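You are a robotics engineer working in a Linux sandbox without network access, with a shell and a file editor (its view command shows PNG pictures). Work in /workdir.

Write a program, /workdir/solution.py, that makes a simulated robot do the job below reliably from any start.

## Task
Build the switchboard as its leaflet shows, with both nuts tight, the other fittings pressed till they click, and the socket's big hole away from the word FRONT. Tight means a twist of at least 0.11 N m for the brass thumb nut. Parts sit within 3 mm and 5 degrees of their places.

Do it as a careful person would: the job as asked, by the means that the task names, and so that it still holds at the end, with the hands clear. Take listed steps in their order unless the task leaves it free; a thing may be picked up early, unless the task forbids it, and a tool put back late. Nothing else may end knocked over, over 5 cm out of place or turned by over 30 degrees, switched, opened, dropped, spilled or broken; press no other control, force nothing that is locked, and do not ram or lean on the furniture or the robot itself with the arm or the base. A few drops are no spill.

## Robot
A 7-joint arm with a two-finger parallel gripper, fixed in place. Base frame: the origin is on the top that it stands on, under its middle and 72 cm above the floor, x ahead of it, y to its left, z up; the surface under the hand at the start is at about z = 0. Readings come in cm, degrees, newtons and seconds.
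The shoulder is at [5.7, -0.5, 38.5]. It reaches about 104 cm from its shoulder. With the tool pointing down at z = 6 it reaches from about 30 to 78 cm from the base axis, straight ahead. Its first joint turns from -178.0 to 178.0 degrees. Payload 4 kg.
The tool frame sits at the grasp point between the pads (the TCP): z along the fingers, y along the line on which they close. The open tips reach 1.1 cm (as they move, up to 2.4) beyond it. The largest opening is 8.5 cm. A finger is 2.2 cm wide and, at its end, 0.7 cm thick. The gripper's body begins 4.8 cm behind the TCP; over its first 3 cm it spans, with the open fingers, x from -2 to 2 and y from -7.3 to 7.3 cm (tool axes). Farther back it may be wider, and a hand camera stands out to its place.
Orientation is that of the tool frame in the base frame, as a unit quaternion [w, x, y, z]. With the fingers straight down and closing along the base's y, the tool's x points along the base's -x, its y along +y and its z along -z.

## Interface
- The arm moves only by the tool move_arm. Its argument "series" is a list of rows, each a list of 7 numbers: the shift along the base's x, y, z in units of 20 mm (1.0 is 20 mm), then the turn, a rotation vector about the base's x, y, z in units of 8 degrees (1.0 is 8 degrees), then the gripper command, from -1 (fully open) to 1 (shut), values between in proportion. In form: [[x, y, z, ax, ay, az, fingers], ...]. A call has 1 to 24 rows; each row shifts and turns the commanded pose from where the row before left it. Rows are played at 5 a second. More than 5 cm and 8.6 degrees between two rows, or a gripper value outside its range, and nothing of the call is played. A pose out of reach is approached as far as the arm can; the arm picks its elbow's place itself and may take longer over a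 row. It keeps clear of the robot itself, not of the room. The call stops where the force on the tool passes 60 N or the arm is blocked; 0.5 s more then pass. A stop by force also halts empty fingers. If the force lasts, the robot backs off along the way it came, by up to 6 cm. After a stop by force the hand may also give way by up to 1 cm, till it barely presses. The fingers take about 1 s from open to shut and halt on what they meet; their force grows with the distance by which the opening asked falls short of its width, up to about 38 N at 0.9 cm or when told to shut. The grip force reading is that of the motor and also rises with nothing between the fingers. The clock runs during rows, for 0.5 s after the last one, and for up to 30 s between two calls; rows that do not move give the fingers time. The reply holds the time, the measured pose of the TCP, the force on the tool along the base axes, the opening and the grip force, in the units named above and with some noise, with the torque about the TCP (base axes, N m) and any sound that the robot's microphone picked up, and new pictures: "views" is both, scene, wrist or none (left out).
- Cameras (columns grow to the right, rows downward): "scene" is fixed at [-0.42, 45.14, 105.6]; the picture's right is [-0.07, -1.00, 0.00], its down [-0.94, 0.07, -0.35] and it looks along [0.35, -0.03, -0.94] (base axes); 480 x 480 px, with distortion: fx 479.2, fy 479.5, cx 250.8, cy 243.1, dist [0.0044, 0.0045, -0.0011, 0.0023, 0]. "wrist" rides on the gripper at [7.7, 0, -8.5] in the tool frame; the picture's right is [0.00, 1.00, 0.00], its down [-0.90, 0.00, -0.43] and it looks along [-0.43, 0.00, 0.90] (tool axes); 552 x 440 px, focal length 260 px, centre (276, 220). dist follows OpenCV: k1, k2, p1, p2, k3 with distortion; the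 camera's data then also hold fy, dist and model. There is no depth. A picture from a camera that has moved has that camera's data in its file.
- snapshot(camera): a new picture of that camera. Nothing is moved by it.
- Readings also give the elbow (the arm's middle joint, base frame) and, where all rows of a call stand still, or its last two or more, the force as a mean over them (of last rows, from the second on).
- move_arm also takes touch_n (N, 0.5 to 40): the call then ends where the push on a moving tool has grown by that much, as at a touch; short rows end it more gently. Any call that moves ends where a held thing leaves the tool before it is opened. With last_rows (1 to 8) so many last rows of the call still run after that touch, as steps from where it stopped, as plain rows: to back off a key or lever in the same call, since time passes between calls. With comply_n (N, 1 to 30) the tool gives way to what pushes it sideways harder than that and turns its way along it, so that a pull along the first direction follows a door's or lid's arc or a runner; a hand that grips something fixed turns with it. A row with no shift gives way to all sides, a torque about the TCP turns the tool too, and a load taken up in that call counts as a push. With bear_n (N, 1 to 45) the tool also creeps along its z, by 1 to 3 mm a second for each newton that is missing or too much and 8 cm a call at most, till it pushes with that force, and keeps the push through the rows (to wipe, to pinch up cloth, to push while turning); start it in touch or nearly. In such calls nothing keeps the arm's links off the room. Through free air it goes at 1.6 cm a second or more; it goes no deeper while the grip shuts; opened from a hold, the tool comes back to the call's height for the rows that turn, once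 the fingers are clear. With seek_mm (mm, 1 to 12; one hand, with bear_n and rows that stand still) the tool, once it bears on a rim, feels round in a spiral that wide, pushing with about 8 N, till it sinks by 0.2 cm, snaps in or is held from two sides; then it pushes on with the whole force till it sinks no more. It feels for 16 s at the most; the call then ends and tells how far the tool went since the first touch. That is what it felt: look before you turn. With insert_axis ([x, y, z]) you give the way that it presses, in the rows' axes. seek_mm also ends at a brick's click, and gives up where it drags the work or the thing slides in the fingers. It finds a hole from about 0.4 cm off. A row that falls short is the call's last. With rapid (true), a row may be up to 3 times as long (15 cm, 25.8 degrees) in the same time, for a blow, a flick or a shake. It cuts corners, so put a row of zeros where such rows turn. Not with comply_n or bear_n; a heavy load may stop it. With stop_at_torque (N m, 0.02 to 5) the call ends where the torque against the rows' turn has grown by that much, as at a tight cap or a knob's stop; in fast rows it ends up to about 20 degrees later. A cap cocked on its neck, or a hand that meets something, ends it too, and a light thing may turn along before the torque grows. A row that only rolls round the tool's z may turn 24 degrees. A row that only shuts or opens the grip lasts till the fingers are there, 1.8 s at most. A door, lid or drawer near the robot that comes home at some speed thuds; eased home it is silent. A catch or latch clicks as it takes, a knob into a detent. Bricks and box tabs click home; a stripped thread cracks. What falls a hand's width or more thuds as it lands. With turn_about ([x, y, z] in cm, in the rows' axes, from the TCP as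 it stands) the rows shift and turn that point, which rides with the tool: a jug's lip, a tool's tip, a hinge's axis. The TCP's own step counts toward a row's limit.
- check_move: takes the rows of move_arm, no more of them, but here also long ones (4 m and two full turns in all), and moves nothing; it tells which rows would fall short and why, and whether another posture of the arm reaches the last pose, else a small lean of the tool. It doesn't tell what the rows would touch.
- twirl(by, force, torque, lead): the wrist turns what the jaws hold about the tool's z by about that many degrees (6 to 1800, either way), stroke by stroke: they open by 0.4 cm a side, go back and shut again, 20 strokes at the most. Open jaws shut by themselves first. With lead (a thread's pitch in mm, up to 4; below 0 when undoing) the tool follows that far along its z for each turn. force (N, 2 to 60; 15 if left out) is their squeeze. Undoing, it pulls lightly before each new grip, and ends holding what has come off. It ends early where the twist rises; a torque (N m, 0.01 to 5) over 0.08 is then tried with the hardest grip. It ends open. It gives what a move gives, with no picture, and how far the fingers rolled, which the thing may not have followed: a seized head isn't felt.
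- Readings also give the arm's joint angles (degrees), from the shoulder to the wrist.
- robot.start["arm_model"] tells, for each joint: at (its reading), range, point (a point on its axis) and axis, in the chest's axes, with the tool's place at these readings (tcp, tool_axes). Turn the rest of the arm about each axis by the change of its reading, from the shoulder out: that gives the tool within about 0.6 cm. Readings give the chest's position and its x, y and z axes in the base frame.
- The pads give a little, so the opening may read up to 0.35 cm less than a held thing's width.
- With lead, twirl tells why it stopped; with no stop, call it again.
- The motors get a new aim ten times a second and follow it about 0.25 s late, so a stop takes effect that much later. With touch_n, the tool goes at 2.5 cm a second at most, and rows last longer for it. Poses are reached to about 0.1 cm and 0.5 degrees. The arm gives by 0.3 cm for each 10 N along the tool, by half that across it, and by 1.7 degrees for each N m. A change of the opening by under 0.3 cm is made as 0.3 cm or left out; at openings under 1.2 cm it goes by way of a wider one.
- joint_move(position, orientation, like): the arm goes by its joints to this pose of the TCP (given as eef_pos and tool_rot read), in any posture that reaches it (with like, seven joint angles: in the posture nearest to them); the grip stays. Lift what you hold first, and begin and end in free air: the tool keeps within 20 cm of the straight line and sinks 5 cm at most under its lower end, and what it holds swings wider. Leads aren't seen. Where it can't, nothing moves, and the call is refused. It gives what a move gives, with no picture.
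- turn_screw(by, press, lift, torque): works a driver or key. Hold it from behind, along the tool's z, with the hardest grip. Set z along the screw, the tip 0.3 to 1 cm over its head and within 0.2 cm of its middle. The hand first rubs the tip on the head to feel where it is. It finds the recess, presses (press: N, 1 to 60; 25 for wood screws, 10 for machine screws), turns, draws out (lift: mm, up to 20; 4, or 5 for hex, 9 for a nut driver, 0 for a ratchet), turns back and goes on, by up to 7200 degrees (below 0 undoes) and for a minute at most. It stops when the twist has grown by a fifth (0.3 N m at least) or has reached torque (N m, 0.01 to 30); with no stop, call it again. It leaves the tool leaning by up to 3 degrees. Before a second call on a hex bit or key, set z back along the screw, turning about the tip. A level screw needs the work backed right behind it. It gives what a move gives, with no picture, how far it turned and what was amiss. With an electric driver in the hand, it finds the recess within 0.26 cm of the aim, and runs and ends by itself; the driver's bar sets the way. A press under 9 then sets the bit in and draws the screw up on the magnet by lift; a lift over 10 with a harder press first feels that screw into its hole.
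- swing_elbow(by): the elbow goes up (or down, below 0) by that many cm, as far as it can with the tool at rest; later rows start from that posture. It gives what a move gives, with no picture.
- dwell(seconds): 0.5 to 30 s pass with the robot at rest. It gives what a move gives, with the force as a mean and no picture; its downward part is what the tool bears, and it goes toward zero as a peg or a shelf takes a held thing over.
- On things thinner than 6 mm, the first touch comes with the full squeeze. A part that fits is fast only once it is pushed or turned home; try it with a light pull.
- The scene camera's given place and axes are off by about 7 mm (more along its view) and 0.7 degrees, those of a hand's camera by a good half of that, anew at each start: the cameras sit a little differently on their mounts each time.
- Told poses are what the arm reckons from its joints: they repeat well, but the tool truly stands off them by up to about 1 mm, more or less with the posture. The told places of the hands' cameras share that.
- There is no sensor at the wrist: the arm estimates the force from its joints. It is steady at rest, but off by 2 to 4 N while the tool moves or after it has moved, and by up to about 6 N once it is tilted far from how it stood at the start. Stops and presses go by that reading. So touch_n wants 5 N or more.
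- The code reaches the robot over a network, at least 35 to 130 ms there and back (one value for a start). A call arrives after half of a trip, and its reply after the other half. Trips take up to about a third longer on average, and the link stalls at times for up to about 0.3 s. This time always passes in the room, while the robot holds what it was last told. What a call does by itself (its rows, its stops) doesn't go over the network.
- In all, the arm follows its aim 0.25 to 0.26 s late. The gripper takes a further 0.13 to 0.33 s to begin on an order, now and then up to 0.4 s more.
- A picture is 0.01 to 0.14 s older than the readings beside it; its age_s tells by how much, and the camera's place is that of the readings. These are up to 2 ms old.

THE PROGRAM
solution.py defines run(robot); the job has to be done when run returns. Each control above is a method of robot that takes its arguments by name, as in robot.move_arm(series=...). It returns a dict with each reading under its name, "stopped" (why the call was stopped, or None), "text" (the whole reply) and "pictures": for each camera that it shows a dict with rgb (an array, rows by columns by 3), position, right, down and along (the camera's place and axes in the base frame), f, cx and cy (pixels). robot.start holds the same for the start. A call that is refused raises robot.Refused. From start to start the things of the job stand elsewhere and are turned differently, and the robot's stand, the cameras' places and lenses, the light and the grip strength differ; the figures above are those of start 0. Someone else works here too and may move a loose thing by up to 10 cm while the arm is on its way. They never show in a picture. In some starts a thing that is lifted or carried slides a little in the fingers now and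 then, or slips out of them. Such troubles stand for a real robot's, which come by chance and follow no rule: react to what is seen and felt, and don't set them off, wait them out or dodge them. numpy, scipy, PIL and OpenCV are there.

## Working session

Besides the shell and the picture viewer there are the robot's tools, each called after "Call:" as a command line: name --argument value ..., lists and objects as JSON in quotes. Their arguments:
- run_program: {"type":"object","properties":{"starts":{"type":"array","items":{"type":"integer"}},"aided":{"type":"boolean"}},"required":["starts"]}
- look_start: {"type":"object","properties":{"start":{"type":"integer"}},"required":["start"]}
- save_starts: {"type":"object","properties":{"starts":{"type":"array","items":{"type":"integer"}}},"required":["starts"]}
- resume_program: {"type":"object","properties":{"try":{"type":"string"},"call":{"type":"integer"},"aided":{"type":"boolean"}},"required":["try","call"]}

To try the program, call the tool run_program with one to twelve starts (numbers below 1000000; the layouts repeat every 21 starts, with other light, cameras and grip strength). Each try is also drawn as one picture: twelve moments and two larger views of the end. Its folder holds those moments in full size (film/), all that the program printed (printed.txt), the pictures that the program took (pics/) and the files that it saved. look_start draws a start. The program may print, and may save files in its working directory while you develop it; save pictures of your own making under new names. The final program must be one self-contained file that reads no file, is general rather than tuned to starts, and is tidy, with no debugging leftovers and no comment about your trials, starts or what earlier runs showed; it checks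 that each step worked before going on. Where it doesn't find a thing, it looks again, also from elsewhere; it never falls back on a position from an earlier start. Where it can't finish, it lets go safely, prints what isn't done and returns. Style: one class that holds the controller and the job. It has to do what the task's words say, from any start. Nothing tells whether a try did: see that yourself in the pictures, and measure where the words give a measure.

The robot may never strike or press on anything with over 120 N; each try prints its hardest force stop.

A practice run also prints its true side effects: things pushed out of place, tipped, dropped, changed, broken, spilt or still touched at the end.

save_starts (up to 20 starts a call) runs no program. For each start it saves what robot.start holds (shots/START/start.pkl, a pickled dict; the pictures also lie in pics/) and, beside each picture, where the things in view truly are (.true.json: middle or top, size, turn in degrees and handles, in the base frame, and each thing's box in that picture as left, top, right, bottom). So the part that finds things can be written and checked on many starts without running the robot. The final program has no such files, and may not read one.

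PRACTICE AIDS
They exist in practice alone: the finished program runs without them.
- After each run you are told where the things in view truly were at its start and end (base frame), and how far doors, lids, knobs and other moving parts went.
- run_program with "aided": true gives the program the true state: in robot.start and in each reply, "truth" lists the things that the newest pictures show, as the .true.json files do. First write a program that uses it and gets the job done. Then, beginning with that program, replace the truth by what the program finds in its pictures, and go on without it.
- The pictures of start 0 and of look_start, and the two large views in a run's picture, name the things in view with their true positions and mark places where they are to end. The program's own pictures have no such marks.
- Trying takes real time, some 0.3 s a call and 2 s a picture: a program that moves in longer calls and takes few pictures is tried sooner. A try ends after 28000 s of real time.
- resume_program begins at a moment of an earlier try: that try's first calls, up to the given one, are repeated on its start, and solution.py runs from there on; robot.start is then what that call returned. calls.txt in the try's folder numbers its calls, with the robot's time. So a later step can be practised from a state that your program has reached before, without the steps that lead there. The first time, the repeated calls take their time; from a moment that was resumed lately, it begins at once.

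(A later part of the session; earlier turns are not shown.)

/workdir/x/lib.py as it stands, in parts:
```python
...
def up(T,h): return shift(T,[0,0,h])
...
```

View /workdir/v/a.png

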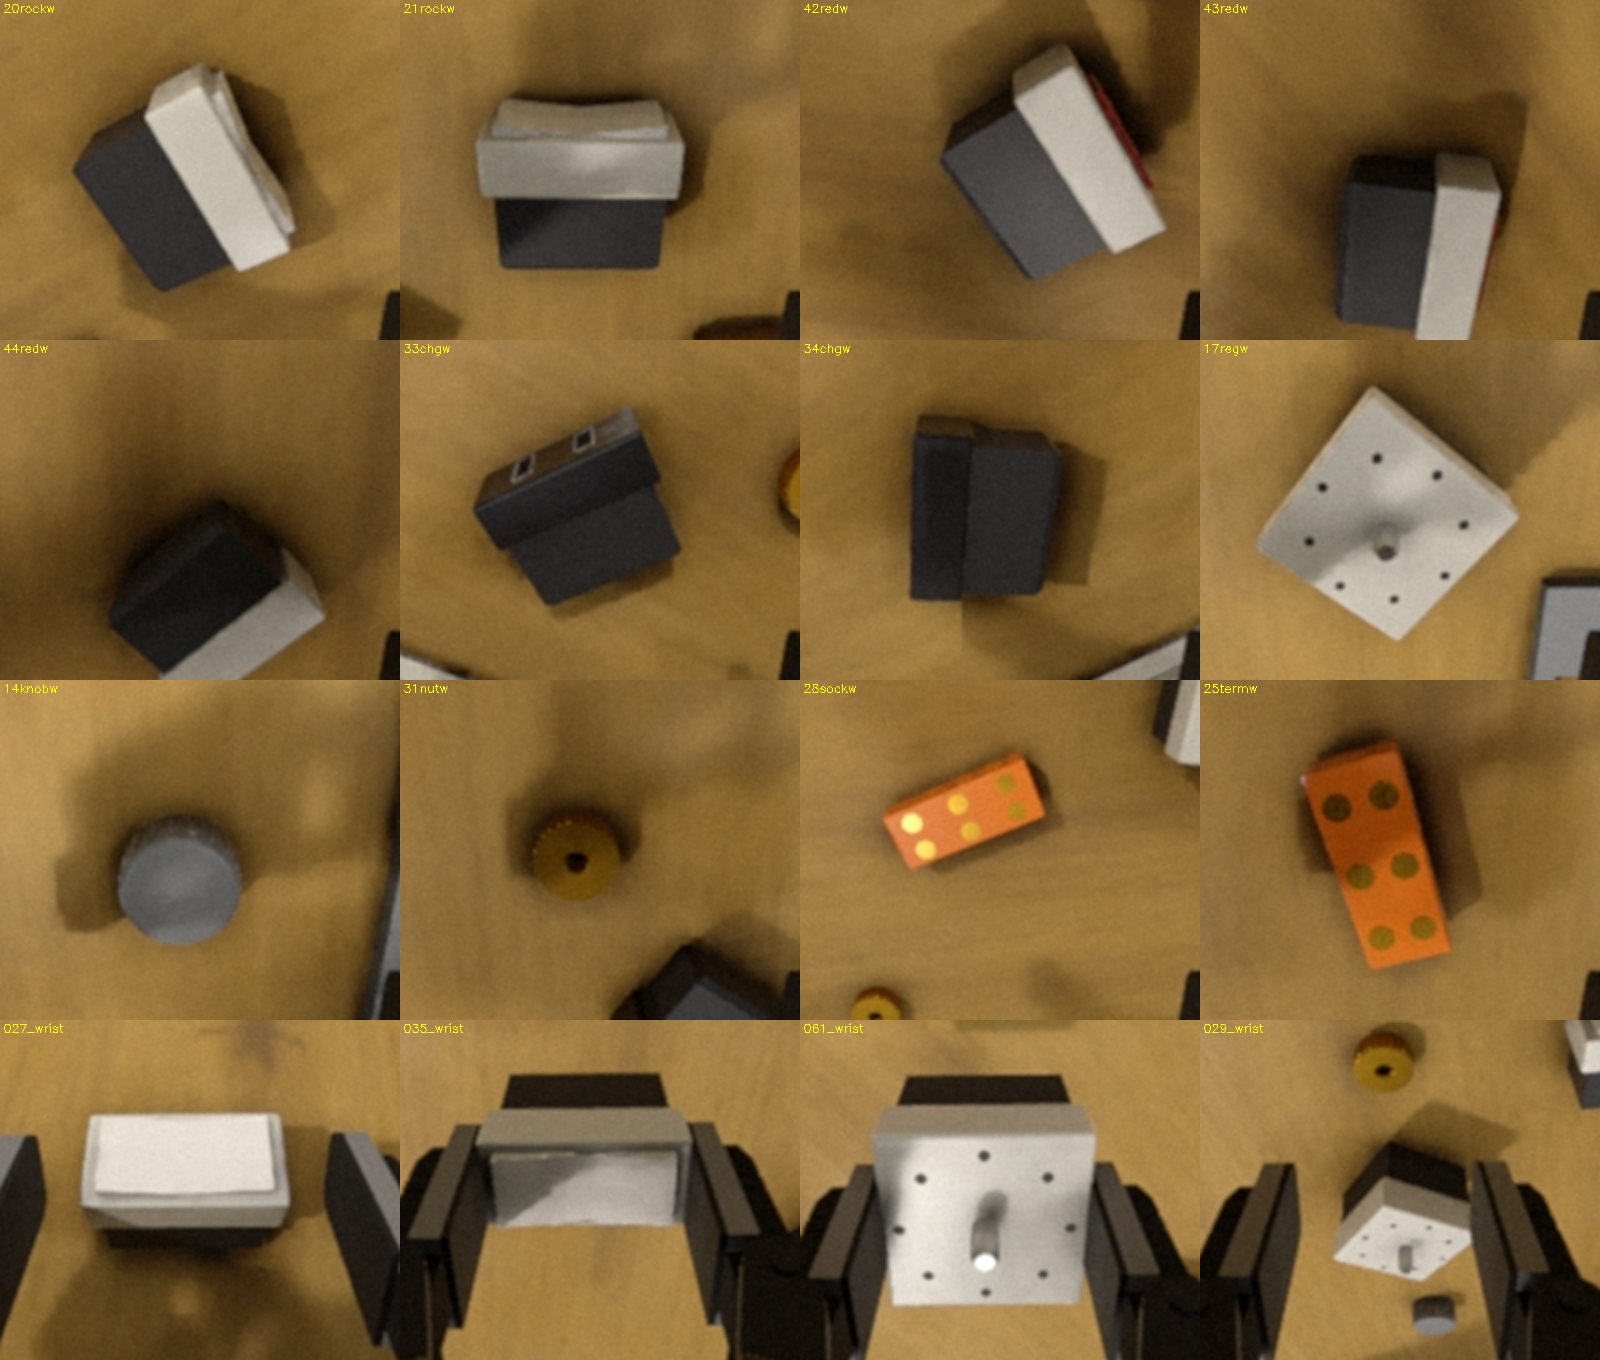

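```bash
cd /workdir; cat > src/a_geometry.py <<'EOF'
"""Builds the switchboard as its leaflet shows.

Lengths are in cm, angles in degrees, and poses are 4 x 4 matrices in the robot's base frame.
A part's frame has its origin in the middle of its underside, x along the board (to the right as
seen from FRONT), y away from FRONT and z up.
"""
from functools import lru_cache
from itertools import product
from types import SimpleNamespace

import cv2
import numpy as np
from scipy.optimize import least_squares
from scipy.spatial import cKDTree
from scipy.spatial.transform import Rotation
from scipy.special import expit

# ---------------------------------------------------------------------------------------------
# Poses

X, Y, Z = np.eye(3)
inv = np.linalg.inv
norm = np.linalg.norm


def pose(rotation=np.eye(3), position=(0, 0, 0)):
    matrix = np.eye(4)
    matrix[:3, :3], matrix[:3, 3] = rotation, position
    return matrix


def turn(vector):
    """The rotation matrix of a rotation vector."""
    return cv2.Rodrigues(np.radians(np.asarray(vector, float)))[0]


def turn_between(start, end):
    """The rotation vector, in the outer frame, that leads from one pose to another."""
    return Rotation.from_matrix(end[:3, :3] @ start[:3, :3].T).as_rotvec(degrees=True)


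def level(x, y, z=0., yaw=0.):
    return pose(turn(Z * yaw), (x, y, z))


def nudge(change):
    """The pose of three shifts and a rotation vector."""
    return pose(turn(change[3:6]), change[:3])


def shifted(frame, offset):
    return pose(frame[:3, :3], frame[:3, 3] + offset)


def apply(frame, points):
    return np.asarray(points) @ frame[:3, :3].T + frame[:3, 3]


def bearing(vector):
    return np.degrees(np.arctan2(vector[1], vector[0]))


def wrap(angle):
    return (angle + 180) % 360 - 180

EOF
cat > src/b_shapes.py <<'EOF'

# ---------------------------------------------------------------------------------------------
# The shapes of the parts: stacks of upright prisms with a colour each

WOOD, WHITE, DARK, GREY, ORANGE, RED, BRASS, BROWN, ANY = range(9)
SLOT = 2.35
FLOOR, RIM, GRID_TOP, STUD_TOP, FACE_TOP = 1.65, 5.6, 6.4, 7.4, 7.8
STUD_X = 12.4
BODY = 2.2


def block(length, width, bottom, top, colour, x=0., y=0.):
    corners = np.array([[-1, -1], [1, -1], [1, 1], [-1, 1]]) * [length / 2, width / 2] + [x, y]
    return SimpleNamespace(outline=corners, bottom=bottom, top=top, colour=colour)


def disc(diameter, bottom, top, colour, x=0., y=0.):
    sides = 16 if diameter > 1 else 8
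    angles = (np.arange(sides) + .5) * 2 * np.pi / sides
    corners = np.c_[np.cos(angles), np.sin(angles)] * diameter / 2 / np.cos(np.pi / sides) ** .7 + [x, y]
    return SimpleNamespace(outline=corners, bottom=bottom, top=top, colour=colour)


def frame_of(length, width, window_length, window_width, bottom, top, colour):
    rail, end = (width - window_width) / 2, (length - window_length) / 2
    return ([block(end, width, bottom, top, colour, x=side * (length - end) / 2) for side in (-1, 1)]
            + [block(window_length, rail, bottom, top, colour, y=side * (width - rail) / 2) for side in (-1, 1)])


def module(slots, colour=WHITE):
    return [block(slots * SLOT - .3, 4., 0, BODY, DARK), block(slots * SLOT - .05 * slots, 4.5, BODY, 3.6, colour)]


def inside(points, low, high):
    return ((points[:, None] > low) & (points[:, None] < high)).all(2).any(1)


def build_shape(solids):
    """The faces, short pieces of edge and bounding boxes of a list of prisms; flat ones are marks."""
    faces, pieces, low, high = [], [], [], []
    for index, solid in enumerate(solids):
        count = len(solid.outline)
        lower, upper = (np.c_[solid.outline, np.full(count, z)] for z in (solid.bottom, solid.top))
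        normals = np.cross(np.roll(upper, -1, 0) - upper, Z)
        normals /= norm(normals, axis=1, keepdims=True)
        low.append(lower.min(0))
        high.append(upper.max(0))
        edges = []
        for i, j in zip(range(count), np.roll(range(count), -1)):
            if solid.top == solid.bottom:
                edges.append((upper[i], upper[j], Z, Z, False))
                continue
            faces.append((np.array([lower[i], lower[j], upper[j], upper[i]]), normals[i], index))
            edges += [(upper[i], upper[j], Z, normals[i], False), (lower[i], lower[j], -Z, normals[i], False),
                      (lower[j], upper[j], normals[i], normals[j], count > 4)]
        faces += [(upper, Z, index)] + [(lower, -Z, index)] * (solid.top > solid.bottom)
        for start, end, first, second, smooth in edges:
            length = norm(end - start)
            cuts = np.linspace(0, 1, 1 + int(np.ceil(length / (.8 if length < 6 else 1.5))))
            along = start + (end - start) * (cuts if count > 4 else .06 + .88 * cuts)[:, None]
            pieces += [(a, b, first, second, smooth, index) for a, b in zip(along, along[1:])]
    low, high = np.array(low), np.array(high)
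    start, end, first, second, smooth, owner = map(np.array, zip(*pieces))
    boxy = np.array([len(solid.outline) == 4 for solid in solids])
    covered = [inside((start + end) / 2 + .03 * way, low[boxy], high[boxy])
               for way in (first - second, second - first, first + second)]
    keep = ~(covered[0] | covered[1]) | covered[2]
    return SimpleNamespace(
        faces=faces, low=low, high=high, boxy=boxy, colours=np.array([solid.colour for solid in solids]),
        start=start[keep], end=end[keep], first=first[keep], second=second[keep], smooth=smooth[keep],
        owner=owner[keep], middle=(low.min(0) + high.max(0)) / 2, size=high.max(0) - low.min(0),
        corners=np.vstack([face[0] for face in faces]))


SOLIDS = {
    'base': [block(32, 8.4, 0, 1.2, ANY), block(21.9, 4.8, 1.2, FLOOR, WHITE),
             *frame_of(28.2, 5.6, 21.9, 4.8, 1.2, RIM, WHITE),
             *[disc(.42, RIM, STUD_TOP, ANY, x=x) for x in (-STUD_X, STUD_X)]],
    'grid': [*frame_of(28, 5.5, 9 * SLOT - .24, 4.06, 0, .8, GREY),
             *[block(.24, 4.06, 0, .8, GREY, x=(bar - 4.5) * SLOT) for bar in (1, 2, 3, 5, 6, 8)],
             *[disc(.6, .8, .8, DARK, x=x) for x in (-STUD_X, STUD_X)]],
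    'cover': frame_of(28.6, 5.8, 21.26, 4.68, 0, 1.3, BROWN),
    'terminal': [block(5.4, 2.2, 0, 1.5, ORANGE),
                 *[disc(.65, 1.5, 1.5, BRASS, x, y) for x in (-1.8, 0, 1.8) for y in (-.52, .52)]],
    'nut': [disc(2.08, 0, .9, BRASS), disc(.52, .9, .9, DARK)],
    'rocker': [*module(1), block(1.85, 3.8, 3.6, 3.82, WHITE)],
    'indicator': [*module(1), block(1.4, 2.9, 3.6, 3.78, RED)],
    'charger': module(1, DARK),
    'regulator': [*module(2), disc(.55, 3.6, 4.7, ANY),
                  *[disc(.24, 3.6, 3.6, DARK, 1.87 * np.cos(a), 1.87 * np.sin(a)) for a in np.arange(8) * np.pi / 4]],
    'socket': [*module(2), disc(.72, 3.6, 3.6, DARK, 0, 1.1), *[disc(.55, 3.6, 3.6, DARK, x, -.7) for x in (-.95, .95)]],
    'knob': [disc(2.8, 0, 1.5, GREY)],
}
SHAPES = {kind: build_shape(solids) for kind, solids in SOLIDS.items()}
ROUND = ('nut', 'knob')
LONG = ('base', 'grid', 'cover')
NARROW = ('rocker', 'indicator', 'charger')
WIDE = ('regulator', 'socket')


def resting(kind, tilt):
    """The pose in which a part, tilted by this rotation vector, lies on the table with its middle over the origin."""
    frame = pose(turn(tilt))
    middle = apply(frame, SHAPES[kind].middle)
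    return shifted(frame, [-middle[0], -middle[1], -apply(frame, SHAPES[kind].corners)[:, 2].min()])

EOF
cat > src/c_robot.py <<'EOF'

# ---------------------------------------------------------------------------------------------
# The arm and the hand

SHOULDER = np.array([6., 0., 38.48])
UPPER_ARM, FOREARM, HAND = 42.08, 31.44, 30.95
OPEN = 8.53
CAMERA = np.array([7.7, 0., -8.5])


def tip_reach(opening):
    """How far the finger tips lie beyond the tool frame."""
    return np.sqrt(5.75 ** 2 - (3.7 - (OPEN - opening) / 2) ** 2) - 3.3


def tool_axes(heading, pitch=0.):
    """The hand with its camera side towards a heading, its fingers lifted that way by the pitch."""
    return turn(Z * heading) @ turn(-Y * pitch) @ np.diag([1., -1., -1.])


def finger_pieces(opening):
    """Half thickness and outline (y, z in the tool frame) of a finger's pad, its back and its links."""
    y, z = opening / 2, tip_reach(opening)
    return [(1.1, [(y, z), (y + .7, z), (y + .7, z - 3.75), (y, z - 3.75)]),
            (.8, [(y + .7, z - .4), (y + 1.3, z - 1.2), (y + 1.4, z - 3.4), (y + 2.9, z - 4.5), (y + .2, z - 4.5)]),
            (1.5, [(y + .2, z - 4.1), (y + 3.1, z - 4.6), (max(y + 3.1, 6.), -6.), (6.8, -8.5), (.7, -7.7)])]

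EOF
cat > src/d_vision.py <<'EOF'

# ---------------------------------------------------------------------------------------------
# Pictures


def project(picture, points):
    local = apply(picture.inverse, points)
    return local[..., :2] / np.maximum(local[..., 2:], .5) * picture.focal + picture.centre


def fill(image, pixels, value):
    cv2.fillConvexPoly(image, np.round(np.clip(pixels, -3e4, 3e4) * 16).astype(np.int32), value, shift=4)


def paint(image, picture, shape, frame, origin=(0, 0), zoom=1):
    """Draws the colour numbers of a shape into an image whose corner lies at a pixel of the picture."""
    eye = apply(inv(frame), picture.camera[:3, 3])
    depth = np.maximum(shape.low[:, 2] - eye[2], eye[2] - shape.high[:, 2])
    pixels = (project(picture, apply(frame, shape.corners)) - origin + .5) * zoom - .5
    shown, at = [], 0
    for corners, normal, owner in shape.faces:
        if (eye - corners[0]) @ normal > 0:
            shown.append((-depth[owner], normal[2] > 0, at, at + len(corners), int(shape.colours[owner])))
        at += len(corners)
    for _, _, first, last, colour in sorted(shown):
        fill(image, pixels[first:last], colour)
    return image

EOF
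cat > t1.py <<'EOF'
exec(''.join(open('src/'+f).read() for f in ('a_geometry.py','b_shapes.py','c_robot.py','d_vision.py')))
import pickle,glob
np.set_printoptions(precision=2,suppress=True,linewidth=170)
def pic(o):
    p=o['pictures']['wrist']; U,_,W=np.linalg.svd(np.array([p['right'],p['down'],p['along']]).T); C=pose(U@W,p['position'])
    q=o['tool_rot']
    return SimpleNamespace(rgb=p['rgb'],camera=C,inverse=inv(C),focal=p['f'],centre=np.array([p['cx'],p['cy']])-.5,tool=pose(Rotation.from_quat([*q[1:],q[0]]).as_matrix(),o['eef_pos']),w=o['grip_width'])
NAMES={'switchboard base':'base','grid frame':'grid','terminal block':'terminal','brass thumb nut':'nut','rocker module':'rocker','fan regulator module':'regulator','red indicator module':'indicator','socket module':'socket','black charger module':'charger','cover plate':'cover','regulator knob':'knob'}
def truth(L):
    T={}
    for o in L:
        for t in o.get('truth',[]):
            if t['name'] in NAMES:
                k=NAMES[t['name']]; T[(k,round(t['centre'][0]),round(t['centre'][1]))]=(k,level(*t['centre'][:2],0,t['yaw'])@resting(k,-Y*t['tilt']))
    return list(T.values())
if __name__=='__main__':
  ims=[]
  for f in ('010_start0','018_start0'):
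    L=pickle.load(open(f'runs/{f}/log.pkl','rb'))
    for i in ((0,2,4) if f[2]=='0' else (2,5,18)):
        o=L[i][1]; P=pic(o); P.camera=P.camera@nudge(np.load('cal2.npy')); P.inverse=inv(P.camera); im=P.rgb[...,::-1].copy(); im=cv2.convertScaleAbs(im,alpha=1.5)
        for h,ol in finger_pieces(P.w):
            for s in (1,-1):
                pts=project(P,apply(P.tool,[(x,s*y,z) for x in (h,-h) for y,z in ol])); cv2.polylines(im,[cv2.convexHull(pts.astype(np.int32))],True,(0,255,0))
        ims.append(im)
  cv2.imwrite('v/a.png',np.vstack([np.hstack(ims[:3]),np.hstack(ims[3:])]))
  for f in sorted(glob.glob('runs/00[789]_*/log.pkl')):
    L=pickle.load(open(f,'rb')); T=truth(L); out={}; ws=[]
    for o in L[1:9]:
        P=pic(o); x=np.log(cv2.GaussianBlur(P.rgb.astype(np.float32),(0,0),.8)+6)
        F=np.dstack([x[...,1],x[...,0]-x[...,1],x[...,1]-x[...,2]])
        m=(F[...,2]>.45)&(F[...,1]>.05)&(F[...,0]>4)
        if m.sum()<5000: continue
        w=np.median(F[m],0); ws.append(w); F=F-w
        for k,fr in T:
            if apply(P.inverse,fr[:3,3])[2]<10: continue
            im=paint(np.zeros((440,552),np.uint8),P,SHAPES[k],fr); im[250:]=0
            for c in range(1,8):
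                e=cv2.erode((im==c).astype(np.uint8),np.ones((5,5)))>0
                if e.sum()>4: out.setdefault(c,[]).append(np.median(F[e],0))
    print(f[9:-8].ljust(8),np.median(ws,0),np.std(ws,0),*[f"{'WDGORBN'[c-1]}{np.median(out[c],0)}" for c in sorted(out)])
EOF
python3 t1.py
```

```text
start12  [4.76 0.27 0.73] [0.07 0.   0.03] W[ 0.46 -0.21 -0.59] D[-0.91 -0.19 -0.59] G[ 0.11 -0.23 -0.65] O[-0.01  0.37  0.69] B[0.06 0.02 0.6 ] N[-0.36  0.02 -0.34]
start7   [4.96 0.2  0.62] [0.06 0.   0.01] W[ 0.33 -0.2  -0.52] D[-0.6  -0.21 -0.58] G[ 0.05 -0.23 -0.58] O[-0.53  0.39  0.68] B[-0.45  0.11  0.87] N[-0.34  0.03 -0.3 ]
start1   [4.88 0.24 0.61] [0.05 0.   0.01] W[ 0.4  -0.2  -0.53] D[-0.7  -0.2  -0.55] G[ 0.06 -0.21 -0.56] O[0.04 0.28 0.25] B[-0.09  0.05  0.74] N[-0.22 -0.01 -0.35]
start10  [4.67 0.25 0.68] [0.06 0.   0.02] W[ 0.39 -0.21 -0.58] D[-0.72 -0.18 -0.58] G[-0.01 -0.23 -0.63] O[-0.64  0.4   0.53] R[-1.53  1.3  -0.12] B[-0.42  0.09  0.61] N[-0.42  0.06 -0.29]
start23  [4.85 0.26 0.69] [0.09 0.   0.01] W[ 0.42 -0.21 -0.56] D[-0.6  -0.18 -0.55] G[ 0.04 -0.22 -0.58] O[-0.01  0.33  0.77] B[-0.1   0.06  0.72] N[-0.43  0.04 -0.23]
start3   [4.65 0.31 0.77] [0.07 0.   0.02] W[ 0.39 -0.21 -0.6 ] D[-0.77 -0.2  -0.62] G[ 0.1  -0.24 -0.66] O[-0.66  0.51  0.84] B[-0.29  0.04  0.2 ] N[-0.31  0.02 -0.37]
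start4   [4.86 0.21 0.54] [0.05 0.   0.01] W[ 0.36 -0.2  -0.53] D[-0.54 -0.17 -0.52] G[ 0.01 -0.22 -0.55] O[-0.03  0.3   0.68] B[-0.11  0.05  0.59] N[-0.33  0.01 -0.26]
start42  [4.7  0.2  0.56] [0.05 0.   0.01] W[ 0.47 -0.21 -0.55] D[-0.91 -0.21 -0.6 ] G[ 0.15 -0.24 -0.6 ] O[-0.66  0.49  0.85] B[-0.56  0.15  0.79] N[-0.13 -0.02 -0.41]
start5   [4.92 0.22 0.59] [0.06 0.   0.01] W[ 0.1  -0.16 -0.48] D[-0.34 -0.2  -0.53] G[-0.19 -0.18 -0.51] O[-0.31  0.25  0.49] B[-0.12  0.02  0.25] N[-0.35  0.06 -0.2 ]
start6   [4.88 0.22 0.63] [0.11 0.   0.01] W[ 0.42 -0.21 -0.55] D[-0.76 -0.17 -0.53] G[-0.14 -0.2  -0.57] O[-0.15  0.36  0.59] N[-0.37 -0.01 -0.38]
start8   [4.75 0.27 0.67] [0.06 0.   0.01] W[ 0.41 -0.21 -0.57] D[-0.6  -0.17 -0.56] G[ 0.09 -0.23 -0.6 ] O[-0.03  0.32  0.61] R[-0.42  0.18 -0.45] B[-0.01  0.04  0.68] N[-0.23  0.02 -0.28]
start9   [4.69 0.16 0.67] [0.09 0.01 0.01] W[ 0.41 -0.21 -0.61] D[-0.94 -0.22 -0.63] G[ 0.1  -0.25 -0.67] B[-0.39  0.1   0.75] N[-0.5   0.07 -0.25]
start11  [4.76 0.24 0.71] [0.1  0.   0.01] W[ 0.47 -0.21 -0.6 ] D[-0.78 -0.2  -0.59] G[ 0.1  -0.24 -0.64] O[-0.    0.33  0.54] B[-0.11  0.05  0.62] N[-0.51  0.07 -0.24]
start13  [4.67 0.27 0.79] [0.05 0.   0.02] W[ 0.44 -0.22 -0.64] D[-0.94 -0.2  -0.61] G[ 0.11 -0.24 -0.69] O[-0.56  0.47  0.76] B[-0.38  0.09  0.59] N[-0.53  0.05 -0.32]
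start14  [4.48 0.25 0.8 ] [0.25 0.05 0.14] W[ 0.5  -0.21 -0.6 ] D[-0.79 -0.22 -0.63]
start15  [4.71 0.21 0.6 ] [0.12 0.01 0.01] W[ 0.38 -0.21 -0.55] D[-0.89 -0.21 -0.59] G[ 0.05 -0.23 -0.6 ] O[-0.52  0.45  0.89] R[-1.23  0.65  0.16] B[-0.23  0.07  0.76] N[-0.34  0.06 -0.29]
start16  [4.7  0.23 0.69] [0.08 0.   0.01] W[ 0.48 -0.21 -0.59] D[-0.81 -0.22 -0.62] G[ 0.04 -0.24 -0.64] O[-0.21  0.4   0.8 ] B[-0.08  0.04  0.71] N[-0.46  0.08 -0.24]
start17  [4.6  0.26 0.71] [0.05 0.   0.02] W[ 0.39 -0.22 -0.62] D[-0.8  -0.2  -0.62] G[ 0.1  -0.24 -0.66] O[-0.23  0.4   0.61] B[-0.1   0.05  0.71] N[-0.35  0.03 -0.34]
start18  [4.67 0.25 0.7 ] [0.11 0.01 0.02] W[ 0.1  -0.16 -0.51] D[-0.58 -0.2  -0.58] G[ 0.02 -0.21 -0.57] O[-0.3   0.22  0.36] B[-0.41  0.1   0.22] N[-0.3   0.04 -0.26]
start19  [4.67 0.27 0.78] [0.06 0.   0.01] W[ 0.43 -0.22 -0.63] D[-0.76 -0.21 -0.63] G[ 0.13 -0.24 -0.68] O[-0.43  0.5   0.93] R[-1.31  0.53  0.14] B[-0.02  0.05  0.67] N[-0.27  0.   -0.42]
start20  [4.52 0.29 0.75] [0.03 0.   0.02] W[ 0.39 -0.22 -0.62] D[-0.9  -0.2  -0.64] G[-0.02 -0.25 -0.67] O[-0.31  0.42  0.68] R[-1.16  1.04 -0.27] B[-0.2   0.07  0.72] N[-0.38  0.05 -0.28]
```

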